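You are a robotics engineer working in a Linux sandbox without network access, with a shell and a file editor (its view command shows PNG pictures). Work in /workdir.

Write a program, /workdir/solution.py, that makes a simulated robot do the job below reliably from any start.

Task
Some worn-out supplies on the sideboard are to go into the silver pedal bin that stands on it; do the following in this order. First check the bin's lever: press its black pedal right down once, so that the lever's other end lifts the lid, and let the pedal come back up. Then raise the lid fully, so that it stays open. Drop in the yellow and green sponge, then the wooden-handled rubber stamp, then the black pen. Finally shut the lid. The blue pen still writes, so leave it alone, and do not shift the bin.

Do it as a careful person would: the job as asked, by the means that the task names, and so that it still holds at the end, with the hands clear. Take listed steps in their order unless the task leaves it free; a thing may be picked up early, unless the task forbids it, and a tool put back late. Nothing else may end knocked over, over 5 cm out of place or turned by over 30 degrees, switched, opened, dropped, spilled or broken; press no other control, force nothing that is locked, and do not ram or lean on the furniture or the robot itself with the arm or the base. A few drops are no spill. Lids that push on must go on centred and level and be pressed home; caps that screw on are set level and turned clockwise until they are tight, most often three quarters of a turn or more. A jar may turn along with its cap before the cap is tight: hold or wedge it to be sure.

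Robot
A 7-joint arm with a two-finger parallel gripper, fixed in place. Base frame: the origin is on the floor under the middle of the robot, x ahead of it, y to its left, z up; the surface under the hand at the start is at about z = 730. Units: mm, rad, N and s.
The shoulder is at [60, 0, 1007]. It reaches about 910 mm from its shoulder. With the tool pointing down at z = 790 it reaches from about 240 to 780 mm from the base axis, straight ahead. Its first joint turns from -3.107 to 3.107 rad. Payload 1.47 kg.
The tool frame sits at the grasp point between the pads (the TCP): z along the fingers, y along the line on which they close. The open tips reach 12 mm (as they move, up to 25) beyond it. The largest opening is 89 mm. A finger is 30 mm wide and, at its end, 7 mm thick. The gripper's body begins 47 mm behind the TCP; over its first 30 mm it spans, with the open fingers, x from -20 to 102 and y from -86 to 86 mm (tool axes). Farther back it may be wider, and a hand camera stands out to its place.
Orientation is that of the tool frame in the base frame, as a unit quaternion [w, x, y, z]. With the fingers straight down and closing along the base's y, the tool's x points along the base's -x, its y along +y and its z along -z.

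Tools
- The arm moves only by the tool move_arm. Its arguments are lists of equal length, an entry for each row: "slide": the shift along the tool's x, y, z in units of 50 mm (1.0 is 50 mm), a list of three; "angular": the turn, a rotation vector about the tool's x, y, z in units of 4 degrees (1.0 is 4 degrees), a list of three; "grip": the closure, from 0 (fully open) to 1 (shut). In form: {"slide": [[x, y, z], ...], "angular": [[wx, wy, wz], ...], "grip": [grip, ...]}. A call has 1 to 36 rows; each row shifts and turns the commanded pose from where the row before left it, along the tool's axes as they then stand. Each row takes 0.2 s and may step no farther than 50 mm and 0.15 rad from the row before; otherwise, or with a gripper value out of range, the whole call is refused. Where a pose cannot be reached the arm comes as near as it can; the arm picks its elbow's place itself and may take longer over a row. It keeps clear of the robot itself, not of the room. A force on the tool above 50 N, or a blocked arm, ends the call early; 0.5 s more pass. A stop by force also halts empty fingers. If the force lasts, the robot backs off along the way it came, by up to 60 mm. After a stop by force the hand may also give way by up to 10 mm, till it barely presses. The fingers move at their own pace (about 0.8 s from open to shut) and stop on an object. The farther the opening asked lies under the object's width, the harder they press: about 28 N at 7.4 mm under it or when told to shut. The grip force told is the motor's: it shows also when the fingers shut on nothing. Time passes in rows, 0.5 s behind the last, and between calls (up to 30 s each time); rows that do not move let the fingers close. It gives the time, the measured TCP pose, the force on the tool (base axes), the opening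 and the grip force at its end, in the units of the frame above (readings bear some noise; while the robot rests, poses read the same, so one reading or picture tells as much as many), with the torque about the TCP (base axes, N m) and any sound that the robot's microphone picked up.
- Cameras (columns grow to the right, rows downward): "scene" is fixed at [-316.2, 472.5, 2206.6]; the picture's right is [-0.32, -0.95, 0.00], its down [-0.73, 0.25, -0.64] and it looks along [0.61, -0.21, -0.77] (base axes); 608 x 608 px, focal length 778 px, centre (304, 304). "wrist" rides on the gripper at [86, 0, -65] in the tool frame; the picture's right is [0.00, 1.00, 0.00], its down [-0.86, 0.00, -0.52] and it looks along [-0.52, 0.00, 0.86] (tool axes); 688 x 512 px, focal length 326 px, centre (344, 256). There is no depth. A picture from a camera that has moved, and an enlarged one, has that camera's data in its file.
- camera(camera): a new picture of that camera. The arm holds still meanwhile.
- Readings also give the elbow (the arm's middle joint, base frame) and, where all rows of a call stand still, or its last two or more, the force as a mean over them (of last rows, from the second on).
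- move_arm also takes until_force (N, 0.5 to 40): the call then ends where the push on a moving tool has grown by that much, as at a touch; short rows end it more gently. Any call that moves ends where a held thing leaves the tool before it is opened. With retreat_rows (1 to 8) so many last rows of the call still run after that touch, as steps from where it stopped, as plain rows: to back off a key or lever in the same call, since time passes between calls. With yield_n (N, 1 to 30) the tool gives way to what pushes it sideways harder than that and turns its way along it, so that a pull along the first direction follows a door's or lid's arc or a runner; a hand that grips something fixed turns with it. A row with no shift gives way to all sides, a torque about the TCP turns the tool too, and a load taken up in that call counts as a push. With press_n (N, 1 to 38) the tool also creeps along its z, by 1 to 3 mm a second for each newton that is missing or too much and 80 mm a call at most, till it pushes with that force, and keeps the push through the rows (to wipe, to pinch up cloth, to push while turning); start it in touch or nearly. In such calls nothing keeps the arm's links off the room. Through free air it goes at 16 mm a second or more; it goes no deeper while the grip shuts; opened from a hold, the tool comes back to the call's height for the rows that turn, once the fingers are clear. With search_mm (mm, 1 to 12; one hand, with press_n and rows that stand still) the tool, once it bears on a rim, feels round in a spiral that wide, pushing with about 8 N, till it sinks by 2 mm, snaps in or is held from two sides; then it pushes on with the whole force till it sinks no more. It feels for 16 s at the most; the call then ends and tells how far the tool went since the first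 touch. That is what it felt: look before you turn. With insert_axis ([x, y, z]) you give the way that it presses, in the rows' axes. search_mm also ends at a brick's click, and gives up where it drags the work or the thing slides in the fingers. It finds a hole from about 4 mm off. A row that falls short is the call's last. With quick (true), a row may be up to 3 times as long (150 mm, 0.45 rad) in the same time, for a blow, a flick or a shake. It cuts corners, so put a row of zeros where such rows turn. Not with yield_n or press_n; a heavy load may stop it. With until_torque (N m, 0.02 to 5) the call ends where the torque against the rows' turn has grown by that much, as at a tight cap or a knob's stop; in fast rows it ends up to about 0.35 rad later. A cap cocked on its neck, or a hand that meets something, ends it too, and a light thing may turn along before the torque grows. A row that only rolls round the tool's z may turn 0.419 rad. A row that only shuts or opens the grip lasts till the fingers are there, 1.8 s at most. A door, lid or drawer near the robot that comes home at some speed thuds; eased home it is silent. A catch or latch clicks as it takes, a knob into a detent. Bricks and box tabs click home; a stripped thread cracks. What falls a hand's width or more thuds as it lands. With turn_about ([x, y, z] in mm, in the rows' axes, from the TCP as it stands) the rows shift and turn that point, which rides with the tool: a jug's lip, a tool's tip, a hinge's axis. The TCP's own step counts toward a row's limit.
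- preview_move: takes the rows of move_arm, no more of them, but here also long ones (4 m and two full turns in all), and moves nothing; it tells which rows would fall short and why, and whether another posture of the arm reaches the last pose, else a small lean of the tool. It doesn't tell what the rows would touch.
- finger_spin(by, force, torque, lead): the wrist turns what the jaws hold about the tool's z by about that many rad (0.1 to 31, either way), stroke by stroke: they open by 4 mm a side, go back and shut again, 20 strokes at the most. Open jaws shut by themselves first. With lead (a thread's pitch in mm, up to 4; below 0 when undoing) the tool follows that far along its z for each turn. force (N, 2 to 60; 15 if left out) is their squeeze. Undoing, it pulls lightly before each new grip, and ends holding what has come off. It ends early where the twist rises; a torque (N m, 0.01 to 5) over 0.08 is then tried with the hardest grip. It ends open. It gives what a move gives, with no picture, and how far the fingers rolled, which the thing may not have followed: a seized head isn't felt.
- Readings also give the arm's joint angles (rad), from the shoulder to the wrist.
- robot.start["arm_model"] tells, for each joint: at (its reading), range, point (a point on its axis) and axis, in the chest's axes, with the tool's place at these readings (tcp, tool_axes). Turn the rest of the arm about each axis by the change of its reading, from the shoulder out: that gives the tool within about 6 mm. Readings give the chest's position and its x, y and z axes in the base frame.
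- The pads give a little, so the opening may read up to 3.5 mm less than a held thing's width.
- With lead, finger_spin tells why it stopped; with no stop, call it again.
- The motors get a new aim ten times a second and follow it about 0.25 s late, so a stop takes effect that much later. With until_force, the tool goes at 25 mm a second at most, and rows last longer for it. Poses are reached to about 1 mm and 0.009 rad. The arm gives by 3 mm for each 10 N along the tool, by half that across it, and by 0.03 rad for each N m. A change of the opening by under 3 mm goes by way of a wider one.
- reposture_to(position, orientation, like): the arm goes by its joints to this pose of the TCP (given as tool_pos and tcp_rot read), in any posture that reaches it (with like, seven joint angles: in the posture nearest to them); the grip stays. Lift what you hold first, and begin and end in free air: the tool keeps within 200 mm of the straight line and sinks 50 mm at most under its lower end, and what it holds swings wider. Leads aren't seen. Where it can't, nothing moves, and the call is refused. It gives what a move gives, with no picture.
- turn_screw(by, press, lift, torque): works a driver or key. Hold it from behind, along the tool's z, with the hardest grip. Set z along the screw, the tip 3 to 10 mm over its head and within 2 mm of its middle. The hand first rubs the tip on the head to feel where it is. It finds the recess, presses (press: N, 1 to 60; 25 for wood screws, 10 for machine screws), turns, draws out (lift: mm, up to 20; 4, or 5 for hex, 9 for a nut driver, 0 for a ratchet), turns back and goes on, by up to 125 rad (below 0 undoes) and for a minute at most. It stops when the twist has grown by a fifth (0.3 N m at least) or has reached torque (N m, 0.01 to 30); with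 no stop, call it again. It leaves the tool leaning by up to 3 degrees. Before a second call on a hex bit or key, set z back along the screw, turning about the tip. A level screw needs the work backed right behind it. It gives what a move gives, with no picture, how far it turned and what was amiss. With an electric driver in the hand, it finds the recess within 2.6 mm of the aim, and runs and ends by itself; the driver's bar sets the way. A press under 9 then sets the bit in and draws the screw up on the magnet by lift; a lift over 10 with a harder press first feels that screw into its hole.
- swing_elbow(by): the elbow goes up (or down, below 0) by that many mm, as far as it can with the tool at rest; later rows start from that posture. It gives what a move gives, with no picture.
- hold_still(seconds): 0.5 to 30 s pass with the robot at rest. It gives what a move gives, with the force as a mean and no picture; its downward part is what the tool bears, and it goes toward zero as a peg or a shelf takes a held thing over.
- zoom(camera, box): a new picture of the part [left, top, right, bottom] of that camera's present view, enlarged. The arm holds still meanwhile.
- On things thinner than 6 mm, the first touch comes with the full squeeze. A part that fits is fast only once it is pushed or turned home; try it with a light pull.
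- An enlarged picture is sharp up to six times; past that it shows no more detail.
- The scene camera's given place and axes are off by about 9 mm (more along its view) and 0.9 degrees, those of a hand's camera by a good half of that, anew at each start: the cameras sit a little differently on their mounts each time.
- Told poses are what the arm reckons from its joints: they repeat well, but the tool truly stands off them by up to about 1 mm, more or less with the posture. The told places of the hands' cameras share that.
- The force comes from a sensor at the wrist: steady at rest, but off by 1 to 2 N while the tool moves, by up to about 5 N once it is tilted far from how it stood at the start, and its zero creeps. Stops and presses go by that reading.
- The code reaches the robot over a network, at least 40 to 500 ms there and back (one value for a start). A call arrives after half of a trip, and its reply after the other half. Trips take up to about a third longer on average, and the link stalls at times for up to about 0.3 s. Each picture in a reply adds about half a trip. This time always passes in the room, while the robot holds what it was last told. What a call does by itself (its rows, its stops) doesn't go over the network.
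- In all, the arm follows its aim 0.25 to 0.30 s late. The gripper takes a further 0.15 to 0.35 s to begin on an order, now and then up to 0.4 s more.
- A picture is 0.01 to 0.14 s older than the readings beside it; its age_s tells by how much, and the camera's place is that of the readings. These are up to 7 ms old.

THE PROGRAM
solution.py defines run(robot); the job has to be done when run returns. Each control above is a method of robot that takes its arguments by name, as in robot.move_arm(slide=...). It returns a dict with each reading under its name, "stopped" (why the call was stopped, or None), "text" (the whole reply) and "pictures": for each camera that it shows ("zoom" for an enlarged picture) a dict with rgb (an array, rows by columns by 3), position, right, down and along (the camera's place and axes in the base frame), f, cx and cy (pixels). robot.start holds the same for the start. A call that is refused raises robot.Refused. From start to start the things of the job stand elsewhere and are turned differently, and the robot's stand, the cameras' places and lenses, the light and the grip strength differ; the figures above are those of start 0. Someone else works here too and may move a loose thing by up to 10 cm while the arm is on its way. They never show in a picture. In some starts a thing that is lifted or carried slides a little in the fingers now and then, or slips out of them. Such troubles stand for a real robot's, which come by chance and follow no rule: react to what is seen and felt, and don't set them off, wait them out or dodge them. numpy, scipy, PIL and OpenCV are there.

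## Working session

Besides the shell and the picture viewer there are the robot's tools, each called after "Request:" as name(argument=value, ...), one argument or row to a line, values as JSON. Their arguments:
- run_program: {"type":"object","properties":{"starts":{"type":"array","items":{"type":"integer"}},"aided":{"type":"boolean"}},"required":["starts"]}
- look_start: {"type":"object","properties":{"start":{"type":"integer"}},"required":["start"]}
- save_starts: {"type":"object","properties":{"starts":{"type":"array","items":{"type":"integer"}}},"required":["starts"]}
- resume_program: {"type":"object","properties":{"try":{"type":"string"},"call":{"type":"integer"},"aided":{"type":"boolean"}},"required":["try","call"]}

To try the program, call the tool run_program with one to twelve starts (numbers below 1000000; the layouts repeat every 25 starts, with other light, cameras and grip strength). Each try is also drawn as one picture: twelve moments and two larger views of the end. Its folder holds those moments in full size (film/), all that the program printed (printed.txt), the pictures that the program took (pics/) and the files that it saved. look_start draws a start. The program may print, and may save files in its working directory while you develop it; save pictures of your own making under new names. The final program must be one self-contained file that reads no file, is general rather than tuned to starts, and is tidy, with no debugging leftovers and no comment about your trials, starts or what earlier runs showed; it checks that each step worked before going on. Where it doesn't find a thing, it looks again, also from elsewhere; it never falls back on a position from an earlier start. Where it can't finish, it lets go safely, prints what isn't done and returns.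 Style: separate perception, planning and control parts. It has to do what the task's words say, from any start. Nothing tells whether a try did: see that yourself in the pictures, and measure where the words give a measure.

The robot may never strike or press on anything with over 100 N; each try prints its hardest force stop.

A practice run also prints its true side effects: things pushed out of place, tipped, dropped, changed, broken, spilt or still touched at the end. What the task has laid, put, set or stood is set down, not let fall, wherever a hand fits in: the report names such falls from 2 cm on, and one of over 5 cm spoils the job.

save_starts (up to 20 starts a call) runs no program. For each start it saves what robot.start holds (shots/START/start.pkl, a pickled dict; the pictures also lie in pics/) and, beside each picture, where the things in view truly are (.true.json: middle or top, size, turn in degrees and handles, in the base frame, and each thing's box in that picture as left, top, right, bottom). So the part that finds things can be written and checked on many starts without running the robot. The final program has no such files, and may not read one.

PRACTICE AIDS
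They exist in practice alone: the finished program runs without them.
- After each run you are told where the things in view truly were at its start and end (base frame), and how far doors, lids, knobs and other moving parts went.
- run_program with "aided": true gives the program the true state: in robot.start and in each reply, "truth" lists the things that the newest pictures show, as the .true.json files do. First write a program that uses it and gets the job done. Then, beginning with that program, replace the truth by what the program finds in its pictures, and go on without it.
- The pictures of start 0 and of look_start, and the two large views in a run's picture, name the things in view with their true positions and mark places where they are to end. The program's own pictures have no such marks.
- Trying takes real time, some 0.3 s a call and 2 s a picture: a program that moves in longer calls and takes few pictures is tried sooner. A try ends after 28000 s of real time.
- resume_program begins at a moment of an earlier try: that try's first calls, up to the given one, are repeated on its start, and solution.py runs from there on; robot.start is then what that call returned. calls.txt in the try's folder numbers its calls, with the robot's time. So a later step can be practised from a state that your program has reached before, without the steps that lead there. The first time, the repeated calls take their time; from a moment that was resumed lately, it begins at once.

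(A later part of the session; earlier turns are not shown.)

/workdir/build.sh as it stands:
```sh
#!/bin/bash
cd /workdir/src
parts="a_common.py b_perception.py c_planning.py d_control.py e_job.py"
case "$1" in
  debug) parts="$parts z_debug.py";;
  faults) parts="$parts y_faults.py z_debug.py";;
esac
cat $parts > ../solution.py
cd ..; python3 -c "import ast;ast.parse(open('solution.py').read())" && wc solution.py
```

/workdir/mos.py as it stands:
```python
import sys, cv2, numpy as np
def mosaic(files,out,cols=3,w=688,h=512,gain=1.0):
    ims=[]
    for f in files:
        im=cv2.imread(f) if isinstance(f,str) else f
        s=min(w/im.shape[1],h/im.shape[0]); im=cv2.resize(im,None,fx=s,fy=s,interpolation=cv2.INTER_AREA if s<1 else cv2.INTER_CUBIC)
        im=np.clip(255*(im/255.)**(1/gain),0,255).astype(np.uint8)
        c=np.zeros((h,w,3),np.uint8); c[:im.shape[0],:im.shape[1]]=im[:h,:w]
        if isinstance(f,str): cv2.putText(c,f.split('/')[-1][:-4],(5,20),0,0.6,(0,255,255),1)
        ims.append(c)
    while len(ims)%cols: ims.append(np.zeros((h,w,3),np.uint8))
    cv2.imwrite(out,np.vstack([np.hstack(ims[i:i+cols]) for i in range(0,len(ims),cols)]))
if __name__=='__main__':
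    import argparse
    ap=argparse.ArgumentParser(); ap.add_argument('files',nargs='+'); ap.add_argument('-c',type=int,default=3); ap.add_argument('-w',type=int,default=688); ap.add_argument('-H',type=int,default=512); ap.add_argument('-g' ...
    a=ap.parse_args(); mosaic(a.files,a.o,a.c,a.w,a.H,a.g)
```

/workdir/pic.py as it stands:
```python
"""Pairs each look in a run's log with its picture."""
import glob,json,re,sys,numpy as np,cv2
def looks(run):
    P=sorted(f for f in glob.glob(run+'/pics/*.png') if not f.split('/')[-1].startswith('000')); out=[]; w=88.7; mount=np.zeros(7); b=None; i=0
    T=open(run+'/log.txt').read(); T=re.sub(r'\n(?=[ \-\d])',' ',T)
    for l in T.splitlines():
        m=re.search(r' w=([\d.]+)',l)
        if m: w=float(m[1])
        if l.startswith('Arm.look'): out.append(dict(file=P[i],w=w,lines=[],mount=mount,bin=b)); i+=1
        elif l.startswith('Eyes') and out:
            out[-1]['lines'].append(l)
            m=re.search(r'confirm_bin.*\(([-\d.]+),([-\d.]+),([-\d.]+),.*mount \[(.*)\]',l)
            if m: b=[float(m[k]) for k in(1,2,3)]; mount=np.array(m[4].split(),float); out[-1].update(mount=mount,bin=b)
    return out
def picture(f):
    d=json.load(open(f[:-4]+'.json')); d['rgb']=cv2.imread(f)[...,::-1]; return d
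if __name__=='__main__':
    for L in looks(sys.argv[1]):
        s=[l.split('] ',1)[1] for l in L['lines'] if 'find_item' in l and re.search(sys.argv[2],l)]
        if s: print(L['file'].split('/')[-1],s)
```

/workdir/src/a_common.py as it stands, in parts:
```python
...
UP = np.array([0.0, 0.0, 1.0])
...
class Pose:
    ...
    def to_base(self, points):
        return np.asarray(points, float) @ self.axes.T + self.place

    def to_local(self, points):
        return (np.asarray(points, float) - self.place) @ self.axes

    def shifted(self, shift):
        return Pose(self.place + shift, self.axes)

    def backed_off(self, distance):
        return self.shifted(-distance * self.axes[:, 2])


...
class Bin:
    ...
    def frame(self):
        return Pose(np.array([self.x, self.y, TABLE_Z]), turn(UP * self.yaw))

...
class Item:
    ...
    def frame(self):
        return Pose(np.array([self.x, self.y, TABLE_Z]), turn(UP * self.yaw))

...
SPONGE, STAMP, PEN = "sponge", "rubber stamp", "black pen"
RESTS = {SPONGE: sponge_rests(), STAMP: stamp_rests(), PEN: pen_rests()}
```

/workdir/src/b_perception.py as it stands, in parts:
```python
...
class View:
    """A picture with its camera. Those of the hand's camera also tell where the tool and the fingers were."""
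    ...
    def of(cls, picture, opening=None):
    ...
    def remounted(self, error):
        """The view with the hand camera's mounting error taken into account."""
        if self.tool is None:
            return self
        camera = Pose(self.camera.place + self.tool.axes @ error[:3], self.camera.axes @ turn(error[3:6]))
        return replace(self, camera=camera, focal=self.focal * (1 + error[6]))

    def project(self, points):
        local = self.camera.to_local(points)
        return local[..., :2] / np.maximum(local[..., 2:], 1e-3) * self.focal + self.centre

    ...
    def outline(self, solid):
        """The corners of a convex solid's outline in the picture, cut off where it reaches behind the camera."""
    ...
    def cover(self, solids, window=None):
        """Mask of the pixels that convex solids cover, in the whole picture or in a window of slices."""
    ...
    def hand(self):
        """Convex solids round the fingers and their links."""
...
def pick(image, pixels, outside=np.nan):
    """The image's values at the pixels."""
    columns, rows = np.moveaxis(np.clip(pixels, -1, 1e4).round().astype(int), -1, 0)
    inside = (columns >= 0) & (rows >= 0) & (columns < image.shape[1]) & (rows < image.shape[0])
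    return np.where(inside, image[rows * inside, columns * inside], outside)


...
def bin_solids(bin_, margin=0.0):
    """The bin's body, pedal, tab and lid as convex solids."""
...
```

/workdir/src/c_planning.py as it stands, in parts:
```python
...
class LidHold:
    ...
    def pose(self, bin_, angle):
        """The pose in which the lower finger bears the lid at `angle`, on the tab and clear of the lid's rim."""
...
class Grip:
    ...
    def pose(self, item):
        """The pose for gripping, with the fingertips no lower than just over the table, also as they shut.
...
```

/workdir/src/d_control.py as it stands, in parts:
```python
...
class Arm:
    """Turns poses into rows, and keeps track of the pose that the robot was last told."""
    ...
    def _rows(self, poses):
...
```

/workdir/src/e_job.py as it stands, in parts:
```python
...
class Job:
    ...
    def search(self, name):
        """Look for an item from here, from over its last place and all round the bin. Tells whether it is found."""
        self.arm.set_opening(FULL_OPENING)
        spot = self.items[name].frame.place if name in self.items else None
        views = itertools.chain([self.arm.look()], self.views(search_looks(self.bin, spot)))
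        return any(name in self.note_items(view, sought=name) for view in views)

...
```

```bash
cd /workdir && grep -v "can_follow.*False" runs/015_start200/log.txt | tail -42 | head -30 | cut -c1-220; echo; grep -n "" runs/015_start200/calls.txt | awk '$2>480' | head -24; echo; tail -12 runs/015_start223/log.txt | cut -c1-200; echo; python3 pic.py runs/015_start204 pen | tail -24
```

```text
Arm.set_opening [0.0s] 0.0 t=436.6 at [390.2 472.3 760. ] w=9.9 F=[0.6, 0.4, -0.5] 
Arm.move [0.0s] n=1 step=14.0 {} -> None t=438.6 at [390.5 472.3 845.7] w=9.9 F=[0.6, 0.3, -0.3] 
Job.pick_up [1.9s] ==== ('black pen',) -> True
Planner.rank [1.6s] 39 plans best 11.5 
Arm.can_follow [0.0s] True
Arm.move [0.0s] n=3 step=24.0 {} -> None t=445.5 at [ 517.5  296.7 1176. ] w=9.9 F=[0.1, 0.3, -0.2] 
Arm.look [0.0s] ()
Eyes.mouth_looks_shut [0.0s] False
Arm.move [0.0s] n=1 step=5.0 {'until_force': 8.0} -> None t=450.6 at [ 518.3  297.8 1066.8] w=9.9 F=[-0.1, 0.4, -0.2] 
Arm.set_opening [0.0s] 35.0 t=451.8 at [ 518.3  297.7 1066.7] w=34.7 F=[-0.2, 0.4, -0.3] 
Arm.move [0.0s] n=1 step=14.0 {} -> None t=454.0 at [ 517.9  297.2 1176.3] w=34.7 F=[-0.3, 0.2, 0.3] 
Arm.set_opening [0.0s] 0.0 t=455.4 at [ 518.   297.3 1176.2] w=0.0 F=[-0.2, 0.4, 0.3] 
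Job.drop_in [1.7s] ==== ('black pen',) -> True
Job.throw_away [19.8s] ==== ('black pen',) -> None
Arm.set_opening [0.0s] 46.0 t=456.8 at [ 518.   297.3 1176.2] w=46.5 F=[0.1, 0.6, 0.5] 
Planner.rank [0.7s] 15 plans best 11.6 LidHold(around=(0, 90), under=(-25, 35))
Arm.can_follow [0.0s] True
Arm.move [0.0s] n=5 step=36.0 {} -> None t=463.2 at [ 641.5  217.7 1351.9] w=46.5 F=[-0.6, -2.0, 1.6] 
Arm.look [0.0s] ()
Eyes.mouth_looks_shut [0.0s] False
Eyes.lid_angle [0.2s] 94.5
Arm.move [0.0s] n=1 step=5.0 {'until_force': 8.0} -> None t=467.1 at [ 680.5  275.7 1348.2] w=46.8 F=[-0.9, -2.1, 1.4] 
Arm.move [0.0s] n=18 step=5.0 {'until_force': 8.0} -> None t=487.9 at [ 397.5  295.5 1128.6] w=46.8 F=[-1.2, -0.1, 0.3] 
Arm.move [0.0s] n=2 step=5.0 {'until_force': 8.0} -> None t=488.9 at [ 397.5  295.5 1128.8] w=46.8 F=[-1.1, -0.9, 0.2] 
Arm.move [0.0s] n=3 step=1.5 {'until_force': 8.0} -> None t=495.1 at [ 395.8  300.4 1089.8] w=46.8 F=[-0.7, -0.7, 1.1] 
Arm.move [0.0s] n=2 step=5.0 {'until_force': 8.0} -> the arm fell short t=496.9 at [ 377.1  300.5 1097.8] w=46.8 F=[-0.3, -0.5, 0.9] 
Arm.move [0.0s] n=2 step=5.0 {'until_force': 16.0} -> None t=498.5 at [ 396.5  299.9 1099.7] w=46.5 F=[-0.6, -0.5, 1.0] 
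Arm.move [0.0s] n=2 step=1.5 {'until_force': 16.0} -> None t=500.7 at [ 395.   299.9 1089.6] w=46.8 F=[-0.5, -0.6, 1.1] 
Arm.move [0.0s] n=2 step=5.0 {'until_force': 16.0} -> the arm fell short t=502.3 at [ 381.   300.5 1095.3] w=46.8 F=[-0.5, -0.8, 0.8] 
Arm.look [0.0s] ()

235:235 483.7 s move_arm
236:236 487.9 s move_arm
237:237 488.9 s move_arm
238:238 495.1 s move_arm
239:239 496.9 s move_arm
240:240 498.5 s move_arm
241:241 500.7 s move_arm
242:242 502.3 s move_arm
243:243 502.3 s camera
244:244 503.4 s preview_move
245:245 503.4 s preview_move
246:246 503.5 s preview_move
247:247 503.5 s preview_move
248:248 503.6 s preview_move
249:249 503.6 s preview_move
250:250 503.7 s preview_move
251:251 503.7 s preview_move
252:252 503.9 s preview_move
253:253 503.9 s preview_move
254:254 504.0 s preview_move
255:255 504.0 s preview_move
256:256 504.1 s preview_move
257:257 504.1 s preview_move
258:258 504.2 s preview_move

Arm.look [0.0s] ()
Eyes.mouth_looks_shut [0.0s] False
Eyes.lid_angle [0.2s] None
Planner.rank [0.4s] 42 plans best 4.2 None
Arm.can_follow [0.0s] True
Arm.move [0.0s] n=2 step=36.0 {} -> None t=581.7 at [ 419.4  231.9 1219.4] w=46.3 F=[-0.6, -0.4, 0.4] 
Arm.look [0.0s] ()
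Eyes.mouth_looks_shut [0.0s] True
Eyes.lid_angle [0.0s] 0.0
Job.move_lid [1.4s] ==== (0.0,) -> None
Planner.rank [0.1s] 0 plans 
Job.withdraw [0.1s] ==== () -> None

182_wrist.png ['black pen: None']
186_wrist.png ['black pen: None']
189_wrist.png ['black pen: None']
192_wrist.png ['black pen: None']
195_wrist.png ['black pen: None']
199_wrist.png ['black pen: black pen(523.1,-182.3,314,w10.0,m0.63)']
202_wrist.png ['black pen: black pen(498.2,-155.2,313,w10.0,m0.68)']
203_wrist.png ['black pen: black pen(497.9,-155.3,313,w10.0,m0.68)']
206_wrist.png ['black pen: black pen(477.0,-132.2,313,w10.0,m0.62)']
207_wrist.png ['black pen: black pen(477.0,-132.2,313,w10.0,m0.62)']
210_wrist.png ['black pen: None']
211_wrist.png ['black pen: None']
214_wrist.png ['black pen: black pen(469.5,-128.0,314,w10.0,m0.70)']
218_wrist.png ['black pen: black pen(454.1,-110.3,313,w10.0,m0.64)']
219_wrist.png ['black pen: black pen(453.3,-109.4,313,w10.0,m0.64)']
222_wrist.png ['black pen: black pen(440.8,-96.9,313,w10.0,m0.60)']
228_wrist.png ['black pen: None']
231_wrist.png ['black pen: None']
235_wrist.png ['black pen: black pen(750.4,268.1,45,w10.0,m0.76)']
238_wrist.png ['black pen: black pen(749.7,268.7,45,w10.0,m0.71)']
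266_wrist.png ['black pen: black pen(740.8,278.5,12,w10.0,m0.77)']
276_wrist.png ['black pen: None']
279_wrist.png ['black pen: black pen(740.9,280.6,13,w10.0,m0.78)']
282_wrist.png ['black pen: black pen(740.9,280.1,12,w10.0,m0.73)']
```

View /workdir/runs/015_start200/film.png

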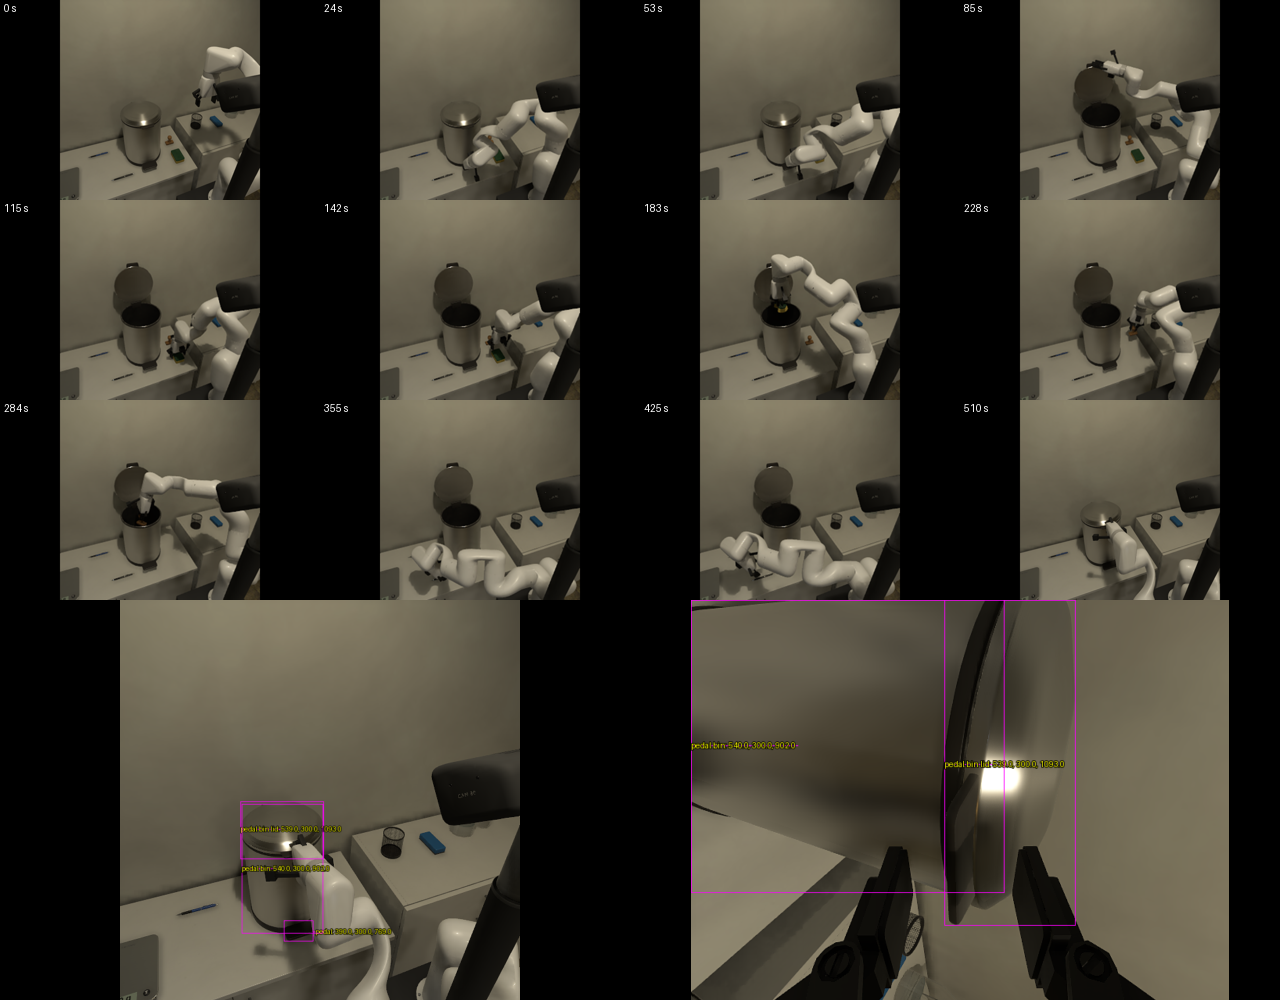

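```bash
cd /workdir && cat src/a_common.py src/b_perception.py src/c_planning.py src/d_control.py > solution.py && cat >> solution.py <<'EOF'

def run(robot):
    arm = Arm(robot); arm.opening = 46.0
    print(robot.start["text"][:1500])
    print(robot.start["arm_model"]["range"])
    p = arm.pose
    print("preview back", robot.preview_move(**arm._rows([p.backed_off(d) for d in (10, 20, 40, 70)])))
    print("preview up", robot.preview_move(**arm._rows([p.shifted(UP * d) for d in (0, 10, 20, 40, 70)])))
    print("preview fwd", robot.preview_move(**arm._rows([p.backed_off(-d) for d in (0, 10)])))
    for by in (60, -120, 60):
        try:
            r = robot.swing_elbow(by=by); arm.reading = r; arm.aim = arm.pose
            print("swing", by, r["text"][:700])
            print("preview back", robot.preview_move(**arm._rows([arm.pose.backed_off(d) for d in (10, 20, 40, 70)])))
        except robot.Refused as e:
            print("refused", e)
EOF
python3 mos.py runs/015_start204/pics/{199,202,214,222}_wrist.png -c 2
```

```text
(no output)
```

Request:
resume_program(
  try="015_start200",
  call=242,
  aided=true,
)

```text
start 200: the program ran to its end; ended at 505 s after 9 calls; force stops 0; side effects: none; picture: runs/016_start200/film.png
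truly, at the start (base frame, mm): pedal middle [390.0, 300.0, 769.0], turned to -0.0 degrees (shut 0.0, open 6.0); pedal bin lid middle [539.0, 300.0, 1093.0], turned to -0.0 degrees (shut 0.0, open 94.0); sponge middle [410.0, 90.0, 746.0]; pedal bin middle [540.0, 300.0, 902.0], turned -90.0 degrees; rubber stamp middle [550.0, 90.0, 769.0], turned 90.0 degrees; pen middle [391.0, 475.0, 735.0], turned 90.0 degrees
truly, at the end (base frame, mm): pedal middle [390.0, 300.0, 769.0], turned to -0.0 degrees (shut 0.0, open 6.0); pedal bin lid middle [539.0, 300.0, 1093.0], turned to -0.0 degrees (shut 0.0, open 94.0); pedal bin middle [540.0, 300.0, 902.0], turned -90.0 degrees
truly, parts that move: pedal turns from 0 (shut) to 6 (open) degrees: -0 at the start, -0 to 6.4 on the way, -0 at the end; pedal bin lid turns from 0 (shut) to 94 (open) degrees: -0 at the start, -0 to 94 on the way, -0 at the end; right sideboard door turns from 0 (shut) to 108 (open) degrees: 0 at the start, 0 to 0 on the way, 0 at the end; left supply cupboard door turns from 0 (shut) to 108 (open) degrees: 0 at the start, 0 to 0 on the way, 0 at the end; parcel scale tare button slides from 0 (shut) to 2 (open) mm: -0 at the start, -0 to -0 on the way, -0 at the end
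, 'centre': [529.0, 296.0, 770.0], 'corners': [[475.0, 302.0, 783.0], [504.0, 249.0, 757.0], [583.0, 291.0, 757.0], [555.0, 344.0, 757.0]], 'top_z': 786.0}, {'name': 'pedal bin', 'centre': [540.0, 300.0, 902.0], 'size': [250.0, 250.0, 345.0], 'yaw': -90.0, 'tilt': 0, 'foot_top_z': [730.0, 1075.0]}, {'name': 'rubber stamp', 'centre': [511.0, 295.0, 825.0], 'size': [62.0, 32.0, 78.0], 'yaw': 18.0, 'tilt': 0, 'foot_top_z': [786.0, 864.0], 'handles': [[511.0, 295.0, 847.0]]}, {'name': 'pen', 'centre': [620.0, 275.0, 759.0], 'size': [142.0, 12.0, 10.0], 'yaw': 71.0, 'tilt': 179, 'foot_top_z': [754.0, 764.0]}], 'pictures': {}}
swing 60 time_s: 504.8
tool_pos: [379.9, 300.0, 1095.6]
tcp_rot: [0.388, 0.587, 0.591, 0.394]
contact_force: [-0.5, -0.2, 1.2]
wrist_torque: [-0.02, 0.15, 0.07]
width: 46.5
grasp_force: 0.0
joint angles: [2.522, 2.004, -2.08, 2.519, 1.365, 1.042, -1.515]
elbow: [-139.0, 197.9, 907.0]
out of reach, approached as far as the arm can: row 1
chest position: [-0.1, 0.1, 1007.1]
chest axes: [[1.0, 0.0, 0.0], [0.0, 1.0, 0.0], [0.0, 0.0, 1.0]]
preview back {'stopped': None, 'text': "would fall short: row 1, 2, 3, 4 (row 1: the arm would meet the robot's body; short by 8.0 mm and 0.0 rad; another posture of the arm reaches the last pose)", 'would fall short': "row 1, 2, 3, 4 (row 1: the arm would meet the robot's body; short by 8.0 mm and 0.0 rad; another posture of the arm reaches the last pose)", 'truth': [{'name': 'pedal', 'centre': [390.0, 300.0, 769.0], 'handles': [[387.0, 300.0, 774.0]], 'moves': 'turns', 'axis': [0.0, -1.0, 0.0], 'pivot': [635.0, 300.0, 766.0], 'now': -0.0, 'shut_open': [0.0, 6.0]}, {'name': 'pedal bin lid', 'centre': [539.0, 300.0, 1093.0], 'handles': [[403.0, 300.0, 1081.0]], 'moves': 'turns', 'axis': [0.0, 1.0, 0.0], 'pivot': [665.0, 300.0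, 1079.0], 'now': -0.0, 'shut_open': [0.0, 94.0]}, {'name': 'sponge', 'centre': [529.0, 296.0, 770.0], 'corners': [[475.0, 302.0, 783.0], [504.0, 249.0, 757.0], [583.0, 291.0, 757.0], [555.0, 344.0, 757.0]], 'top_z': 786.0}, {'name': 'pedal bin', 'centre': [540.0, 300.0, 902.0], 'size': [250.0, 250.0, 345.0], 'yaw': -90.0, 'tilt': 0, 'foot_top_z': [730.0, 1075.0]}, {'name': 'rubber stamp', 'centre': [511.0, 295.0, 825.0], 'size': [62.0, 32.0, 78.0], 'yaw': 18.0, 'tilt': 0, 'foot_top_z': [786.0, 864.0], 'handles': [[511.0, 295.0, 847.0]]}, {'name': 'pen', 'centre': [620.0, 275.0, 759.0], 'size': [142.0, 12.0, 10.0], 'yaw': 71.0, 'tilt': 179, 'foot_top_z': [754.0, 764.0]}], 'pictures': {}}
```

View /workdir/my/m.png

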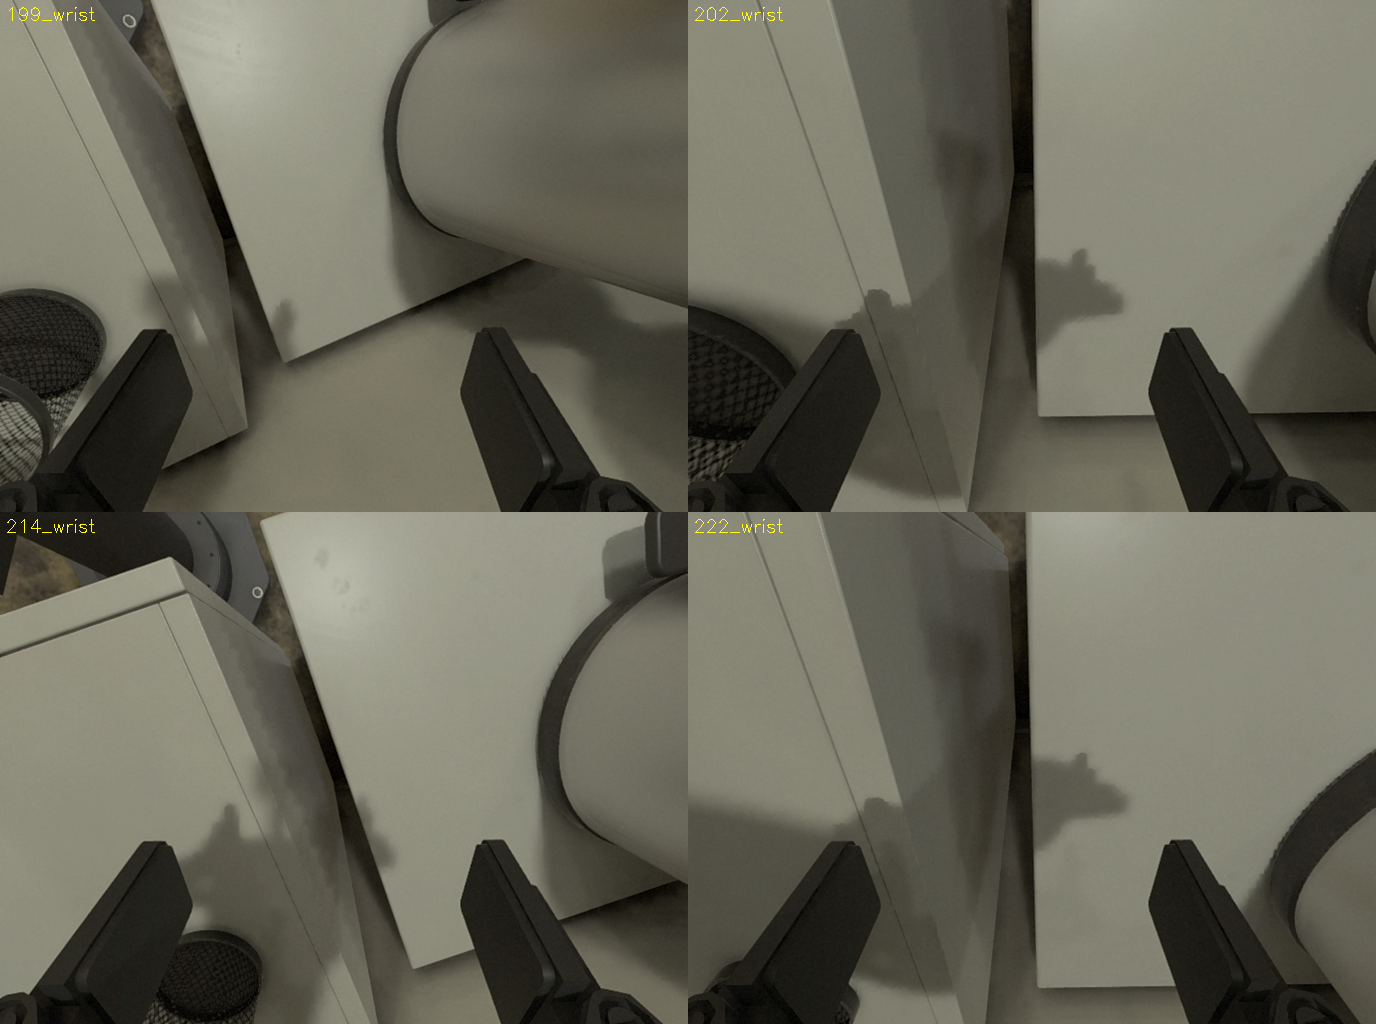

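```bash
cd /workdir; sed -e "s/'truth'.*//" -e "s/'would fall short'.*//" runs/016_start200/printed.txt | grep -v "^chest\|^wrist\|^grasp\|^contact\|^tcp_rot\|^time\|^width" | cut -c1-260; ./build.sh debug; cat t5.py fake.py; grep -n "reposture\|search_bin" runs/015_start200/log.txt | cut -c1-120
```

```text
tool_pos: [380.1, 299.5, 1096.1]
joint angles: [2.536, 1.979, -2.07, 2.52, 1.351, 1.016, -1.51]
elbow: [-142.9, 196.8, 914.0]
out of reach, approached as far as the arm can: row 5 (row 5: the arm would meet the robot's body; short by 4.0 mm and 0.0 rad)
joints allow a turn about the tool's z of: [4.538, 0.0]
[[-3.05433, 3.05433], [-2.02458, 2.05949], [-3.05433, 3.05433], [-0.05236, 3.15905], [-3.05433, 3.05433], [-1.65806, 3.10669], [-3.05433, 3.05433]]
preview back {'stopped': None, 'text': "would fall short: row 1, 2, 3, 4 (row 1: the arm would meet the robot's body; short by 10.0 mm and 0.0 rad; another posture of the arm reaches the last pose)", 
preview up {'stopped': None, 'text': 'every row is in reach', 'every row is in reach': '', 
preview fwd {'stopped': None, 'text': 'every row is in reach', 'every row is in reach': '', 
swing 60 time_s: 502.9
tool_pos: [380.1, 299.7, 1096.0]
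joint angles: [2.536, 1.979, -2.07, 2.52, 1.351, 1.016, -1.51]
elbow: [-142.9, 196.8, 914.0]
out of reach, approached as far as the arm can: row 1
preview back {'stopped': None, 'text': "would fall short: row 1, 2, 3, 4 (row 1: the arm would meet the robot's body; short by 10.0 mm and 0.0 rad; another posture of the arm reaches the last pose)", 
swing -120 time_s: 503.9
tool_pos: [379.9, 300.0, 1095.8]
joint angles: [2.492, 2.049, -2.103, 2.517, 1.393, 1.087, -1.524]
elbow: [-129.9, 201.2, 895.8]
out of reach, approached as far as the arm can: row 1
preview back {'stopped': None, 'text': "would fall short: row 2, 3, 4 (row 2: the arm would meet the robot's body; short by 10.0 mm and 0.0 rad; another posture of the arm reaches the last pose)", 
swing 60 time_s: 504.8
tool_pos: [379.9, 300.0, 1095.6]
joint angles: [2.522, 2.004, -2.08, 2.519, 1.365, 1.042, -1.515]
elbow: [-139.0, 197.9, 907.0]
out of reach, approached as far as the arm can: row 1
preview back {'stopped': None, 'text': "would fall short: row 1, 2, 3, 4 (row 1: the arm would meet the robot's body; short by 8.0 mm and 0.0 rad; another posture of the arm reaches the last pose)", 
 1639  9227 79207 solution.py
"""Item finder on every recorded hand-camera picture: misses and false finds."""
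import sys,glob,re,numpy as np,multiprocessing as mp
exec(open('src/a_common.py').read()); exec(open('src/b_perception.py').read())
from pic import looks,picture
HOME={SPONGE:(130,210,0),STAMP:(-10,210,90),PEN:(149,-175,90)}
ST=[(540,300,180),(590,250,180),(640,250,180),(735,42,135),(665,-170,135)]
def one(run):
    out=[]; stats=[]; E=Eyes.__new__(Eyes); E.white=None
    T=re.sub(r'\n(?=[ \-\d])',' ',open(run+'/log.txt').read()).splitlines(); gone=[]; g=set(); cur=0
    for l in T:
        if l.startswith('Arm.look'): gone.append(set(g))
        if l.startswith('Eyes.still_there'): g.add(list(RESTS)[cur]); gone[-1]=set(g)
        if l.startswith('Job.throw_away'): cur+=1
    lid=0
    for L,g in zip(looks(run),gone):
        if L['bin'] is None or 'scene' in L['file']: continue
        for l in L['lines']:
            m=re.search(r'lid_angle.*\] ([\d.]+)',l)
            if m: lid=np.radians(float(m[1]))
        b=Bin(*L['bin'][:2],np.radians(L['bin'][2]),lid); t=min(ST,key=lambda s:np.hypot(s[0]-b.x,s[1]-b.y)); t=Bin(t[0],t[1],np.radians(t[2]))
        v=View.of(picture(L['file']),L['w']); E.mount=L['mount']; vv=v.remounted(E.mount)
        if E.white is None: E.white=table_colour(vv,b)
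        vis=~vv.cover(vv.hand()+bin_solids(b,5.))
        for n in NAMES:
            p=t.frame.to_base([*HOME[n][:2],0]); nom=Item(n,RESTS[n][0],p[0],p[1],t.yaw+np.radians(HOME[n][2]))
            f=E.find_item(v,b,n); tag=f"{L['file'][5:-10].replace('/pics','')} {n[-6:]}"
            due=n not in g and share_in_sight(vv,nom,vis)>0.85 and unit(vv.camera.place-p)[2]>0.55
            if f is None:
                if due: out.append(f'MISS  {tag}')
            else:
                d=t.frame.to_local(f.frame.place)[:2]-HOME[n][:2]
                if np.hypot(*d)>9 or (n in g and 0): out.append(f"{'off' if n not in g else 'later'}   {tag} at {(d+HOME[n][:2]).round()} m{f.match:.2f} rest {[r is f.rest for r in RESTS[n]].index(True)}")
                else: stats.append((n,f.match,*d))
    return out,stats
NAMES=[{'pen':PEN,'stamp':STAMP,'sponge':SPONGE}[a] for a in sys.argv[1].split(',')]
if __name__=='__main__':
    runs=[r for a in sys.argv[2:] for r in sorted(glob.glob('runs/'+a+'*')) if glob.glob(r+'/log.txt')]
    with mp.Pool(2) as P: R=P.map(one,runs)
    for o,_ in R:
        for l in o: print(l)
    for n in NAMES:
        S=np.array([s[1:] for _,ss in R for s in ss if s[0]==n]); print(n,len(S),'match',np.percentile(S[:,0],[0,5,50,100]).round(2),'mean',S[:,1:].mean(0).round(1),'sd',S[:,1:].std(0).round(1),'max',np.abs(S[:,1:]).max(0).round(1))
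"""Offline check of the planner: runs the step sequence on kinematics only."""
import sys, time, numpy as np, pickle
exec(open('src/a_common.py').read()); exec(open('src/c_planning.py').read())
np.set_printoptions(precision=2,suppress=True,linewidth=200)
st=pickle.load(open('shots/0/start.pkl','rb')); K=Kinematics(st)
STANDS={0:(540,300,180,[327,4,1229]),1:(590,250,180,[325,-28,1229]),23:(640,250,180,[430,-51,1229]),4:(735,42,135,[326,26,1229]),6:(665,-170,135,[421,96,1229])}
def run(x,y,yaw,home,shift=None,verbose=True):
    b=Bin(x,y,np.radians(yaw)); pl=Planner(K,np.array(home,float)); pose,q=pl.neutral()
    q=K.follow(q[None],pose.place[None],pose.axes[None],20)[0][0]
    def item(n,l,a,i):
        p=b.frame.to_base([*l,0])+(0 if shift is None else shift[i]); return Item(n,RESTS[n][0],p[0],p[1],b.yaw+np.radians(a))
    items=[item(SPONGE,(130,210),0,0),item(STAMP,(-10,210),90,1),item(PEN,(149,-175),90,2)]
    room=Room(b,list(items),[i.frame.place for i in items]); S=dict(q=q,pose=pose,ok=True)
    def do(tag,opts,opening,load=None):
        t=time.time(); r=pl.rank(S['q'],S['pose'],opening,opts(),room,load)
        if not r:
            S['pose'],q=pl.neutral(); S['q']=K.follow(q[None],S['pose'].place[None],S['pose'].axes[None],20)[0][0]
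            r=pl.rank(S['q'],S['pose'],opening,opts(),room,load); tag+='(N)'
        if not r: print('   ',tag,'NONE'); S['ok']=False; return None
        p=r[0]
        if load is not None and verbose:
            tr=np.array([t[0] for t in Planner._track(S['pose'],[Stroke(p.route)])]); l=b.frame.to_local(tr); print('      route',l[::max(1,len(l)//7)].round().tolist())
        for s in Planner._track(S['pose'],[Stroke(p.route)]+p.strokes): S['q']=K.follow(S['q'][None],s[0][None],s[1][None])[0][0]
        S['pose']=Pose(s[0],s[1])
        if verbose or '(N)' in tag or p.dislike>25: print('   ',tag,len(r),'cost %.1f'%p.dislike,'z',p.start.axes[:,2],'x',p.start.axes[:,0],p.choice if not isinstance(p.choice,np.ndarray) else '','q',S['q'],'%.1fs'%(time.time()-t))
        return p
    do('look',lambda:look_options(b.frame.to_base([130,0,200]),-b.front*0.8-UP,400),88.7)
    room.pedal_top=18; do("pedal",lambda:pedal_options(b),0.); room.pedal_top=44
    do('open',lambda:lid_options(room.bin,LID_OPEN),46.); room.bin=replace(b,lid=LID_OPEN)
    for it in items:
        room.items.remove(it)
        p=do('grip '+it.name,lambda:grip_options(it),88.7)
        if p is None: continue
        load=load_balls(it,p.strokes[0].poses[0])
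        do('drop',lambda:drop_options(room.bin,load,it.rest.grip_width),it.rest.grip_width,load)
    do('shut',lambda:lid_options(room.bin,0.),46.)
    return S['ok']
if __name__=='__main__':
    for s,a in STANDS.items():
        print(s); run(*a)
3:Eyes.search_bin [0.0s] None
5:Eyes.search_bin [0.5s] (538.2,307.3,176.8,lid 0.0)
6:Arm.reposture [0.0s] t=4.5 at [ 327.5    3.8 1229. ] w=88.7 F=[0.0, 0.0, 0.1] 
11:Eyes.search_bin [0.6s] (539.0,300.2,180.3,lid 0.0)
95:Eyes.search_bin [0.5s] None
97:Eyes.search_bin [0.5s] (538.9,307.2,177.1,lid 0.0)
102:Eyes.search_bin [0.6s] (539.2,299.9,180.3,lid 0.0)
197:Eyes.search_bin [0.7s] None
199:Eyes.search_bin [0.6s] (541.3,309.5,178.1,lid 0.0)
204:Eyes.search_bin [0.7s] (538.7,300.9,180.4,lid 0.0)
336:Eyes.search_bin [0.7s] None
338:Eyes.search_bin [0.5s] None
342:Arm.reposture [0.0s] t=395.2 at [ 326.8    3.6 1228.7] w=38.1 F=[0.0, 0.3, 0.0] 
345:Eyes.search_bin [0.6s] (535.9,301.0,181.4,lid 0.0)
350:Eyes.search_bin [0.6s] (538.2,301.6,180.6,lid 0.0)
```

```bash
cd /workdir && cat runs/014_start200/pics/0[1-2]*_wrist.json | head -c 600; echo; ls runs/014_start200; python3 fake.py | grep -v route | sed -e 's/ z \[.*\] x \[[^]]*\]//' | cut -c1-170; cat > t8.py <<'EOF'
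"""Side symmetry of pen sightings, true and false."""
import sys,glob,re,numpy as np
exec(open('src/a_common.py').read()); exec(open('src/b_perception.py').read())
from pic import looks,picture
rows=[]
for run in [r for a in sys.argv[1:] for r in sorted(glob.glob('runs/'+a+'*')) if glob.glob(r+'/log.txt')]:
    for L in looks(run):
        for l in L['lines']:
            m=re.search(r'black pen\(([-\d.]+),([-\d.]+),([-\d]+),w10.0,m([\d.]+)',l)
            if not m or L['bin'] is None: continue
            it=Item(PEN,RESTS[PEN][0],float(m[1]),float(m[2]),np.radians(float(m[3])))
            b=Bin(*L['bin'][:2],np.radians(L['bin'][2]))
            v=View.of(picture(L['file']),L['w']).remounted(L['mount'])
            grey=np.where(~v.cover(v.hand()+bin_solids(b,5.)),v.grey,np.nan)
            g=lambda a,c:pick(grey,v.project(it.frame.to_base(np.linspace(a,c,20))))
            s=np.array([g([-50,y,0],[50,y,0]) for y in(-20,20)])
            r=s.min(0)/s.max(0)
            ends=[np.nanmedian(g([x,-10,0],[x,10,0])) for x in(-82,82)]
            false=b.frame.to_local(it.frame.place)[1]>280
            rows.append((false,np.nanmedian(r),np.nanpercentile(r,80),float(m[4]),np.nanmin(ends)/np.nanmedian(s.min(0)),np.isnan(ends).sum(),L['file'][5:-10]))
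for f in (False,True):
    R=[r for r in rows if r[0]==f]; A=np.array([r[1:6] for r in R],float)
    print('false' if f else 'true',len(R)); print(np.nanpercentile(A,[0,1,5,50,100],axis=0).round(2))
    if not f:
        for r in sorted(R,key=lambda r:r[2])[:5]: print('  ',np.round(r[1:6],2),r[6])
EOF
python3 t8.py 012 013 014 015 2>&1 | grep -v Warn
```

```text
{"position": [223.7, 299.1, 889.8], "right": [-0.0021, 1.0, 0.0057], "down": [0.4208, -0.0042, 0.9072], "along": [0.9072, 0.0043, -0.4208], "f": 326.0, "cx": 344.0, "cy": 256.0, "age_s": 0.022}{"position": [225.2, 296.8, 890.7], "right": [-0.0102, 1.0, -0.0033], "down": [0.4282, 0.0074, 0.9036], "along": [0.9036, 0.0078, -0.4282], "f": 326.0, "cx": 344.0, "cy": 256.0, "age_s": 0.039}
calls.txt
film
film.png
log.txt
pics
printed.txt
solution.py
0
    look 220 cost 0.8 None q [ 0.92 -0.52  0.07  1.93 -0.01  1.54 -1.96] 0.8s
    pedal 69 cost 11.2  q [ 0.55 -0.25  0.43  2.66 -0.85  0.52 -1.44] 0.4s
    open 122 cost 10.1 LidHold(around=(0, 105), under=(-25, 35)) q [ 2.04 -1.02 -1.14  1.92  0.55 -0.01 -1.34] 1.8s
    grip sponge 106 cost 3.4 Grip(yaw=12, lean_y=12, lean_x=0, along=0) q [ 0.1  -0.28  0.17  2.8   0.09  0.42 -0.01] 0.9s
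    drop 117 cost 7.1  q [ 0.38  0.44  0.32  0.91 -0.14  1.81 -0.15] 0.9s
    grip rubber stamp 72 cost 3.7 Grip(yaw=300, lean_y=12, lean_x=15, along=0) q [-0.09  0.17  0.16  2.14  0.42  0.81 -0.77] 0.9s
    drop 64 cost 9.8  q [ 0.21  0.17  0.41  1.29 -0.1   1.45  1.39] 1.1s
    grip black pen 2 cost 11.4 Grip(yaw=195, lean_y=24, lean_x=0, along=0) q [ 0.66  0.86  0.67  1.28 -0.72  1.56  2.7 ] 1.4s
    drop 88 cost 14.3  q [-0.35 -0.15  0.85  1.8   0.11  0.95  0.44] 1.9s
    shut 65 cost 9.2 LidHold(around=(0, 90), under=(-25, 35)) q [-0.2  -1.5   1.08  2.59  0.65  0.66 -1.08] 0.6s
1
    look 221 cost 0.8 None q [ 0.83 -0.54 -0.02  1.95 -0.03  1.54 -2.13] 0.7s
    pedal 59 cost 10.9  q [ 0.36 -0.28  0.38  2.71 -0.91  0.37 -1.59] 0.4s
    open 115 cost 10.3 LidHold(around=(0, 105), under=(-25, 35)) q [ 2.04 -0.96 -1.27  1.72  0.67  0.22 -1.43] 1.8s
    grip sponge 125 cost 3.3 Grip(yaw=0, lean_y=12, lean_x=0, along=0) q [ 0.22 -0.14 -0.12  2.66 -0.09  0.41  0.18] 0.9s
    drop 113 cost 7.9  q [ 0.45  0.27 -0.12  1.22  0.22  1.5  -0.45] 0.9s
    grip rubber stamp 65 cost 3.6 Grip(yaw=300, lean_y=12, lean_x=15, along=0) q [ 0.18  0.32 -0.24  1.92  0.51  0.94 -0.92] 0.9s
    drop 66 cost 9.6  q [ 0.6   0.25 -0.21  1.17  0.07  1.48  1.18] 1.0s
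    grip black pen 49 cost 5.2 Grip(yaw=180, lean_y=12, lean_x=5, along=0) q [ 1.05  0.55 -0.16  1.64 -0.13  1.07  2.53] 1.5s
    drop 71 cost 9.8  q [ 0.77  0.53 -0.39  0.81 -0.05  1.82  2.76] 1.1s
    shut 63 cost 9.7 LidHold(around=(0, 90), under=(-25, 35)) q [-0.1  -1.17  0.91  2.73  0.17  0.35 -0.86] 1.0s
23
    look 195 cost 0.9 None q [ 0.61 -0.43  0.05  1.87  0.03  1.51 -2.28] 0.8s
    pedal 58 cost 9.9  q [ 0.16 -0.14  0.47  2.59 -0.98  0.33 -1.61] 0.4s
    open 100 cost 10.8 LidHold(around=(0, 105), under=(-25, 35)) q [ 2.22 -0.86 -1.49  1.47  0.82  0.37 -1.51] 1.9s
    grip sponge 125 cost 3.2 Grip(yaw=0, lean_y=12, lean_x=0, along=0) q [ 0.23  0.02 -0.13  2.49 -0.04  0.43  0.13] 0.9s
    drop 123 cost 9.0  q [0.4  0.37 0.01 1.09 0.01 1.44 0.4 ] 0.9s
    grip rubber stamp 71 cost 3.6 Grip(yaw=300, lean_y=12, lean_x=15, along=0) q [-0.07  0.47  0.03  1.7   0.39  0.98 -0.81] 0.8s
    drop 68 cost 9.7  q [ 0.45  0.5  -0.1   0.8   0.07  1.6   1.15] 1.0s
    grip black pen 37 cost 6.1 Grip(yaw=180, lean_y=12, lean_x=5, along=0) q [ 0.77  0.66  0.11  1.46 -0.3   1.15  2.56] 1.5s
    drop 45 cost 12.3  q [ 0.52  0.47 -0.06  0.88 -0.14  1.61  2.82] 1.1s
    shut 37 cost 9.8 LidHold(around=(0, 90), under=(-25, 35)) q [-0.36 -1.13  1.06  2.63  0.61  0.25 -1.23] 1.1s
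4
    look 163 cost 0.8 None q [ 0.47 -0.02  0.05  1.5  -0.11  1.41 -1.5 ] 0.7s
    pedal 77 cost 8.5  q [ 0.51  0.32  0.    1.97 -0.8   0.85 -1.29] 0.4s
    open 121 cost 9.8 LidHold(around=(0, 70), under=(-25, 35)) q [ 0.24  0.22 -0.54  1.22  0.85  0.65 -0.99] 2.3s
    grip sponge 130 cost 1.9 Grip(yaw=180, lean_y=0, lean_x=0, along=0) q [ 0.69  0.09 -0.73  2.34  0.09  0.73 -2.46] 1.2s
    drop 30 cost 13.0  q [ 0.42  0.42 -0.63  1.13  0.53  1.26 -0.22] 0.5s
    grip rubber stamp 82 cost 3.8 Grip(yaw=60, lean_y=12, lean_x=-15, along=0) q [ 0.21  0.33 -0.57  1.97  0.66  0.89 -2.55] 1.0s
    drop 27 cost 13.6  q [ 0.39  0.44 -0.62  1.06  0.53  1.31 -0.91] 0.6s
    grip black pen 26 cost 19.0 Grip(yaw=-30, lean_y=36, lean_x=-5, along=-25) q [ 0.84  0.93 -0.56  1.43  0.5   0.31 -0.05] 1.3s
    drop 60 cost 16.2  q [ 0.68  0.64 -0.99  1.04  0.44  1.21  0.61] 1.1s
    shut 18 cost 11.0 LidHold(around=(0, 90), under=(-25, 35)) q [ 0.61  0.13  0.13  1.82 -1.23  1.39  0.34] 0.7s
6
    look 180 cost 0.7 None q [ 0.41 -0.09 -0.14  1.5  -0.25  1.81 -2.45] 0.7s
    pedal 70 cost 9.5  q [ 0.19 -0.07 -0.14  2.5  -1.03  0.52 -1.44] 0.5s
    open 77 cost 10.0 LidHold(around=(0, 105), under=(-25, 35)) q [ 1.48 -1.06 -1.31  1.66  0.22  0.08 -1.11] 2.2s
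    grip sponge 128 cost 3.4 Grip(yaw=0, lean_y=12, lean_x=0, along=0) q [-0.22 -0.05 -0.33  2.56 -0.16  0.43  0.37] 0.9s
    drop 121 cost 8.3  q [-0.13  0.48 -0.37  0.94  0.36  1.6  -0.42] 0.9s
    grip rubber stamp 45 cost 3.9 Grip(yaw=300, lean_y=12, lean_x=15, along=0) q [-0.35  0.4  -0.42  1.84  0.61  0.96 -0.87] 0.9s
    drop 32 cost 10.3  q [-0.    0.52 -0.48  0.8   0.25  1.62  0.42] 1.0s
    grip black pen 72 cost 5.4 Grip(yaw=180, lean_y=12, lean_x=5, along=0) q [ 0.39  0.78 -0.34  1.3   0.04  1.21  2.46] 1.5s
    drop 71 cost 16.4  q [-0.08  0.51 -0.5   0.84  0.45  1.68  2.7 ] 1.0s
    shut 57 cost 9.5 LidHold(around=(0, 90), under=(-25, 35)) q [-0.99 -1.    1.    2.55 -0.1   0.35 -0.57] 1.0s
  ends=[np.nanmedian(g([x,-10,0],[x,10,0])) for x in(-82,82)]
true 100
[[0.63 0.73 0.61 0.52 0.  ]
 [0.64 0.77 0.68 0.52 0.  ]
 [0.74 0.84 0.69 0.78 0.  ]
 [0.92 0.94 0.76 1.01 0.  ]
 [0.96 0.99 0.88 1.96 1.  ]]
   [0.64 0.73 0.7  1.71 1.  ] 013_start140/pics/094
   [0.75 0.77 0.68 1.27 0.  ] 015_start206/pics/008
   [0.63 0.77 0.74 1.61 0.  ] 013_start116/pics/091
   [0.71 0.82 0.73 1.27 0.  ] 013_start129/pics/091
   [0.71 0.82 0.78 0.99 0.  ] 013_start141/pics/091
false 12
[[0.34 0.36 0.58 0.34 0.  ]
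 [0.34 0.36 0.58 0.35 0.  ]
 [0.34 0.36 0.59 0.36 0.  ]
 [0.37 0.38 0.64 0.54 1.  ]
 [0.86 0.95 0.92 1.63 1.  ]]
```

```bash
cd /workdir && cat >> t8.py <<'EOF'
for r in rows:
    if r[0]: print(np.round(r[1:6],2),r[6])
EOF
python3 t8.py 012 013 014 015 2>/dev/null | tail -12
```

```text
[0.49 0.51 0.58 1.57 1.  ] 012_start123/pics/072
[0.38 0.38 0.63 0.37 0.  ] 015_start204/pics/199
[0.37 0.38 0.68 0.43 1.  ] 015_start204/pics/202
[0.36 0.38 0.68 0.49 1.  ] 015_start204/pics/203
[0.34 0.36 0.62 0.64 1.  ] 015_start204/pics/206
[0.34 0.36 0.62 0.63 1.  ] 015_start204/pics/207
[0.38 0.39 0.7  0.34 0.  ] 015_start204/pics/214
[0.35 0.37 0.64 0.44 1.  ] 015_start204/pics/218
[0.37 0.38 0.64 0.46 1.  ] 015_start204/pics/219
[0.35 0.37 0.6  0.59 0.  ] 015_start204/pics/222
[0.86 0.95 0.64 1.1  0.  ] 015_start206/pics/163
[0.43 0.46 0.92 1.63 1.  ] 015_start223/pics/124
```

```bash
cd /workdir && cat > t9.py <<'EOF'
import sys,re,numpy as np,cv2
exec(open('src/a_common.py').read()); exec(open('src/b_perception.py').read())
from pic import looks,picture
from mos import mosaic
ims=[]
for a in sys.argv[1:]:
    run,n=a.split(':')
    L=[L for L in looks('runs/'+run) if f'/{n}_' in L['file']][0]
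    v=View.of(picture(L['file']),L['w']).remounted(L['mount']); im=cv2.imread(L['file'])
    for l in L['lines']:
        m=re.search(r'black pen\(([-\d.]+),([-\d.]+),([-\d]+),w10.0,m([\d.]+)',l)
        if m:
            print(a,l); it=Item(PEN,RESTS[PEN][0],float(m[1]),float(m[2]),np.radians(float(m[3])))
            cv2.polylines(im,[v.outline(it.points).round().astype(np.int32)],True,(0,0,255),1)
    ims.append(im)
mosaic(ims,'my/m.png',2,gain=1.3)
EOF
python3 t9.py 015_start206:163 015_start223:124
```

```text
015_start206:163 Eyes.find_item [0.1s] black pen: black pen(547.9,-513.3,287,w10.0,m0.64)
015_start223:124 Eyes.find_item [0.4s] black pen: black pen(687.5,-55.0,0,w10.0,m0.92)
```

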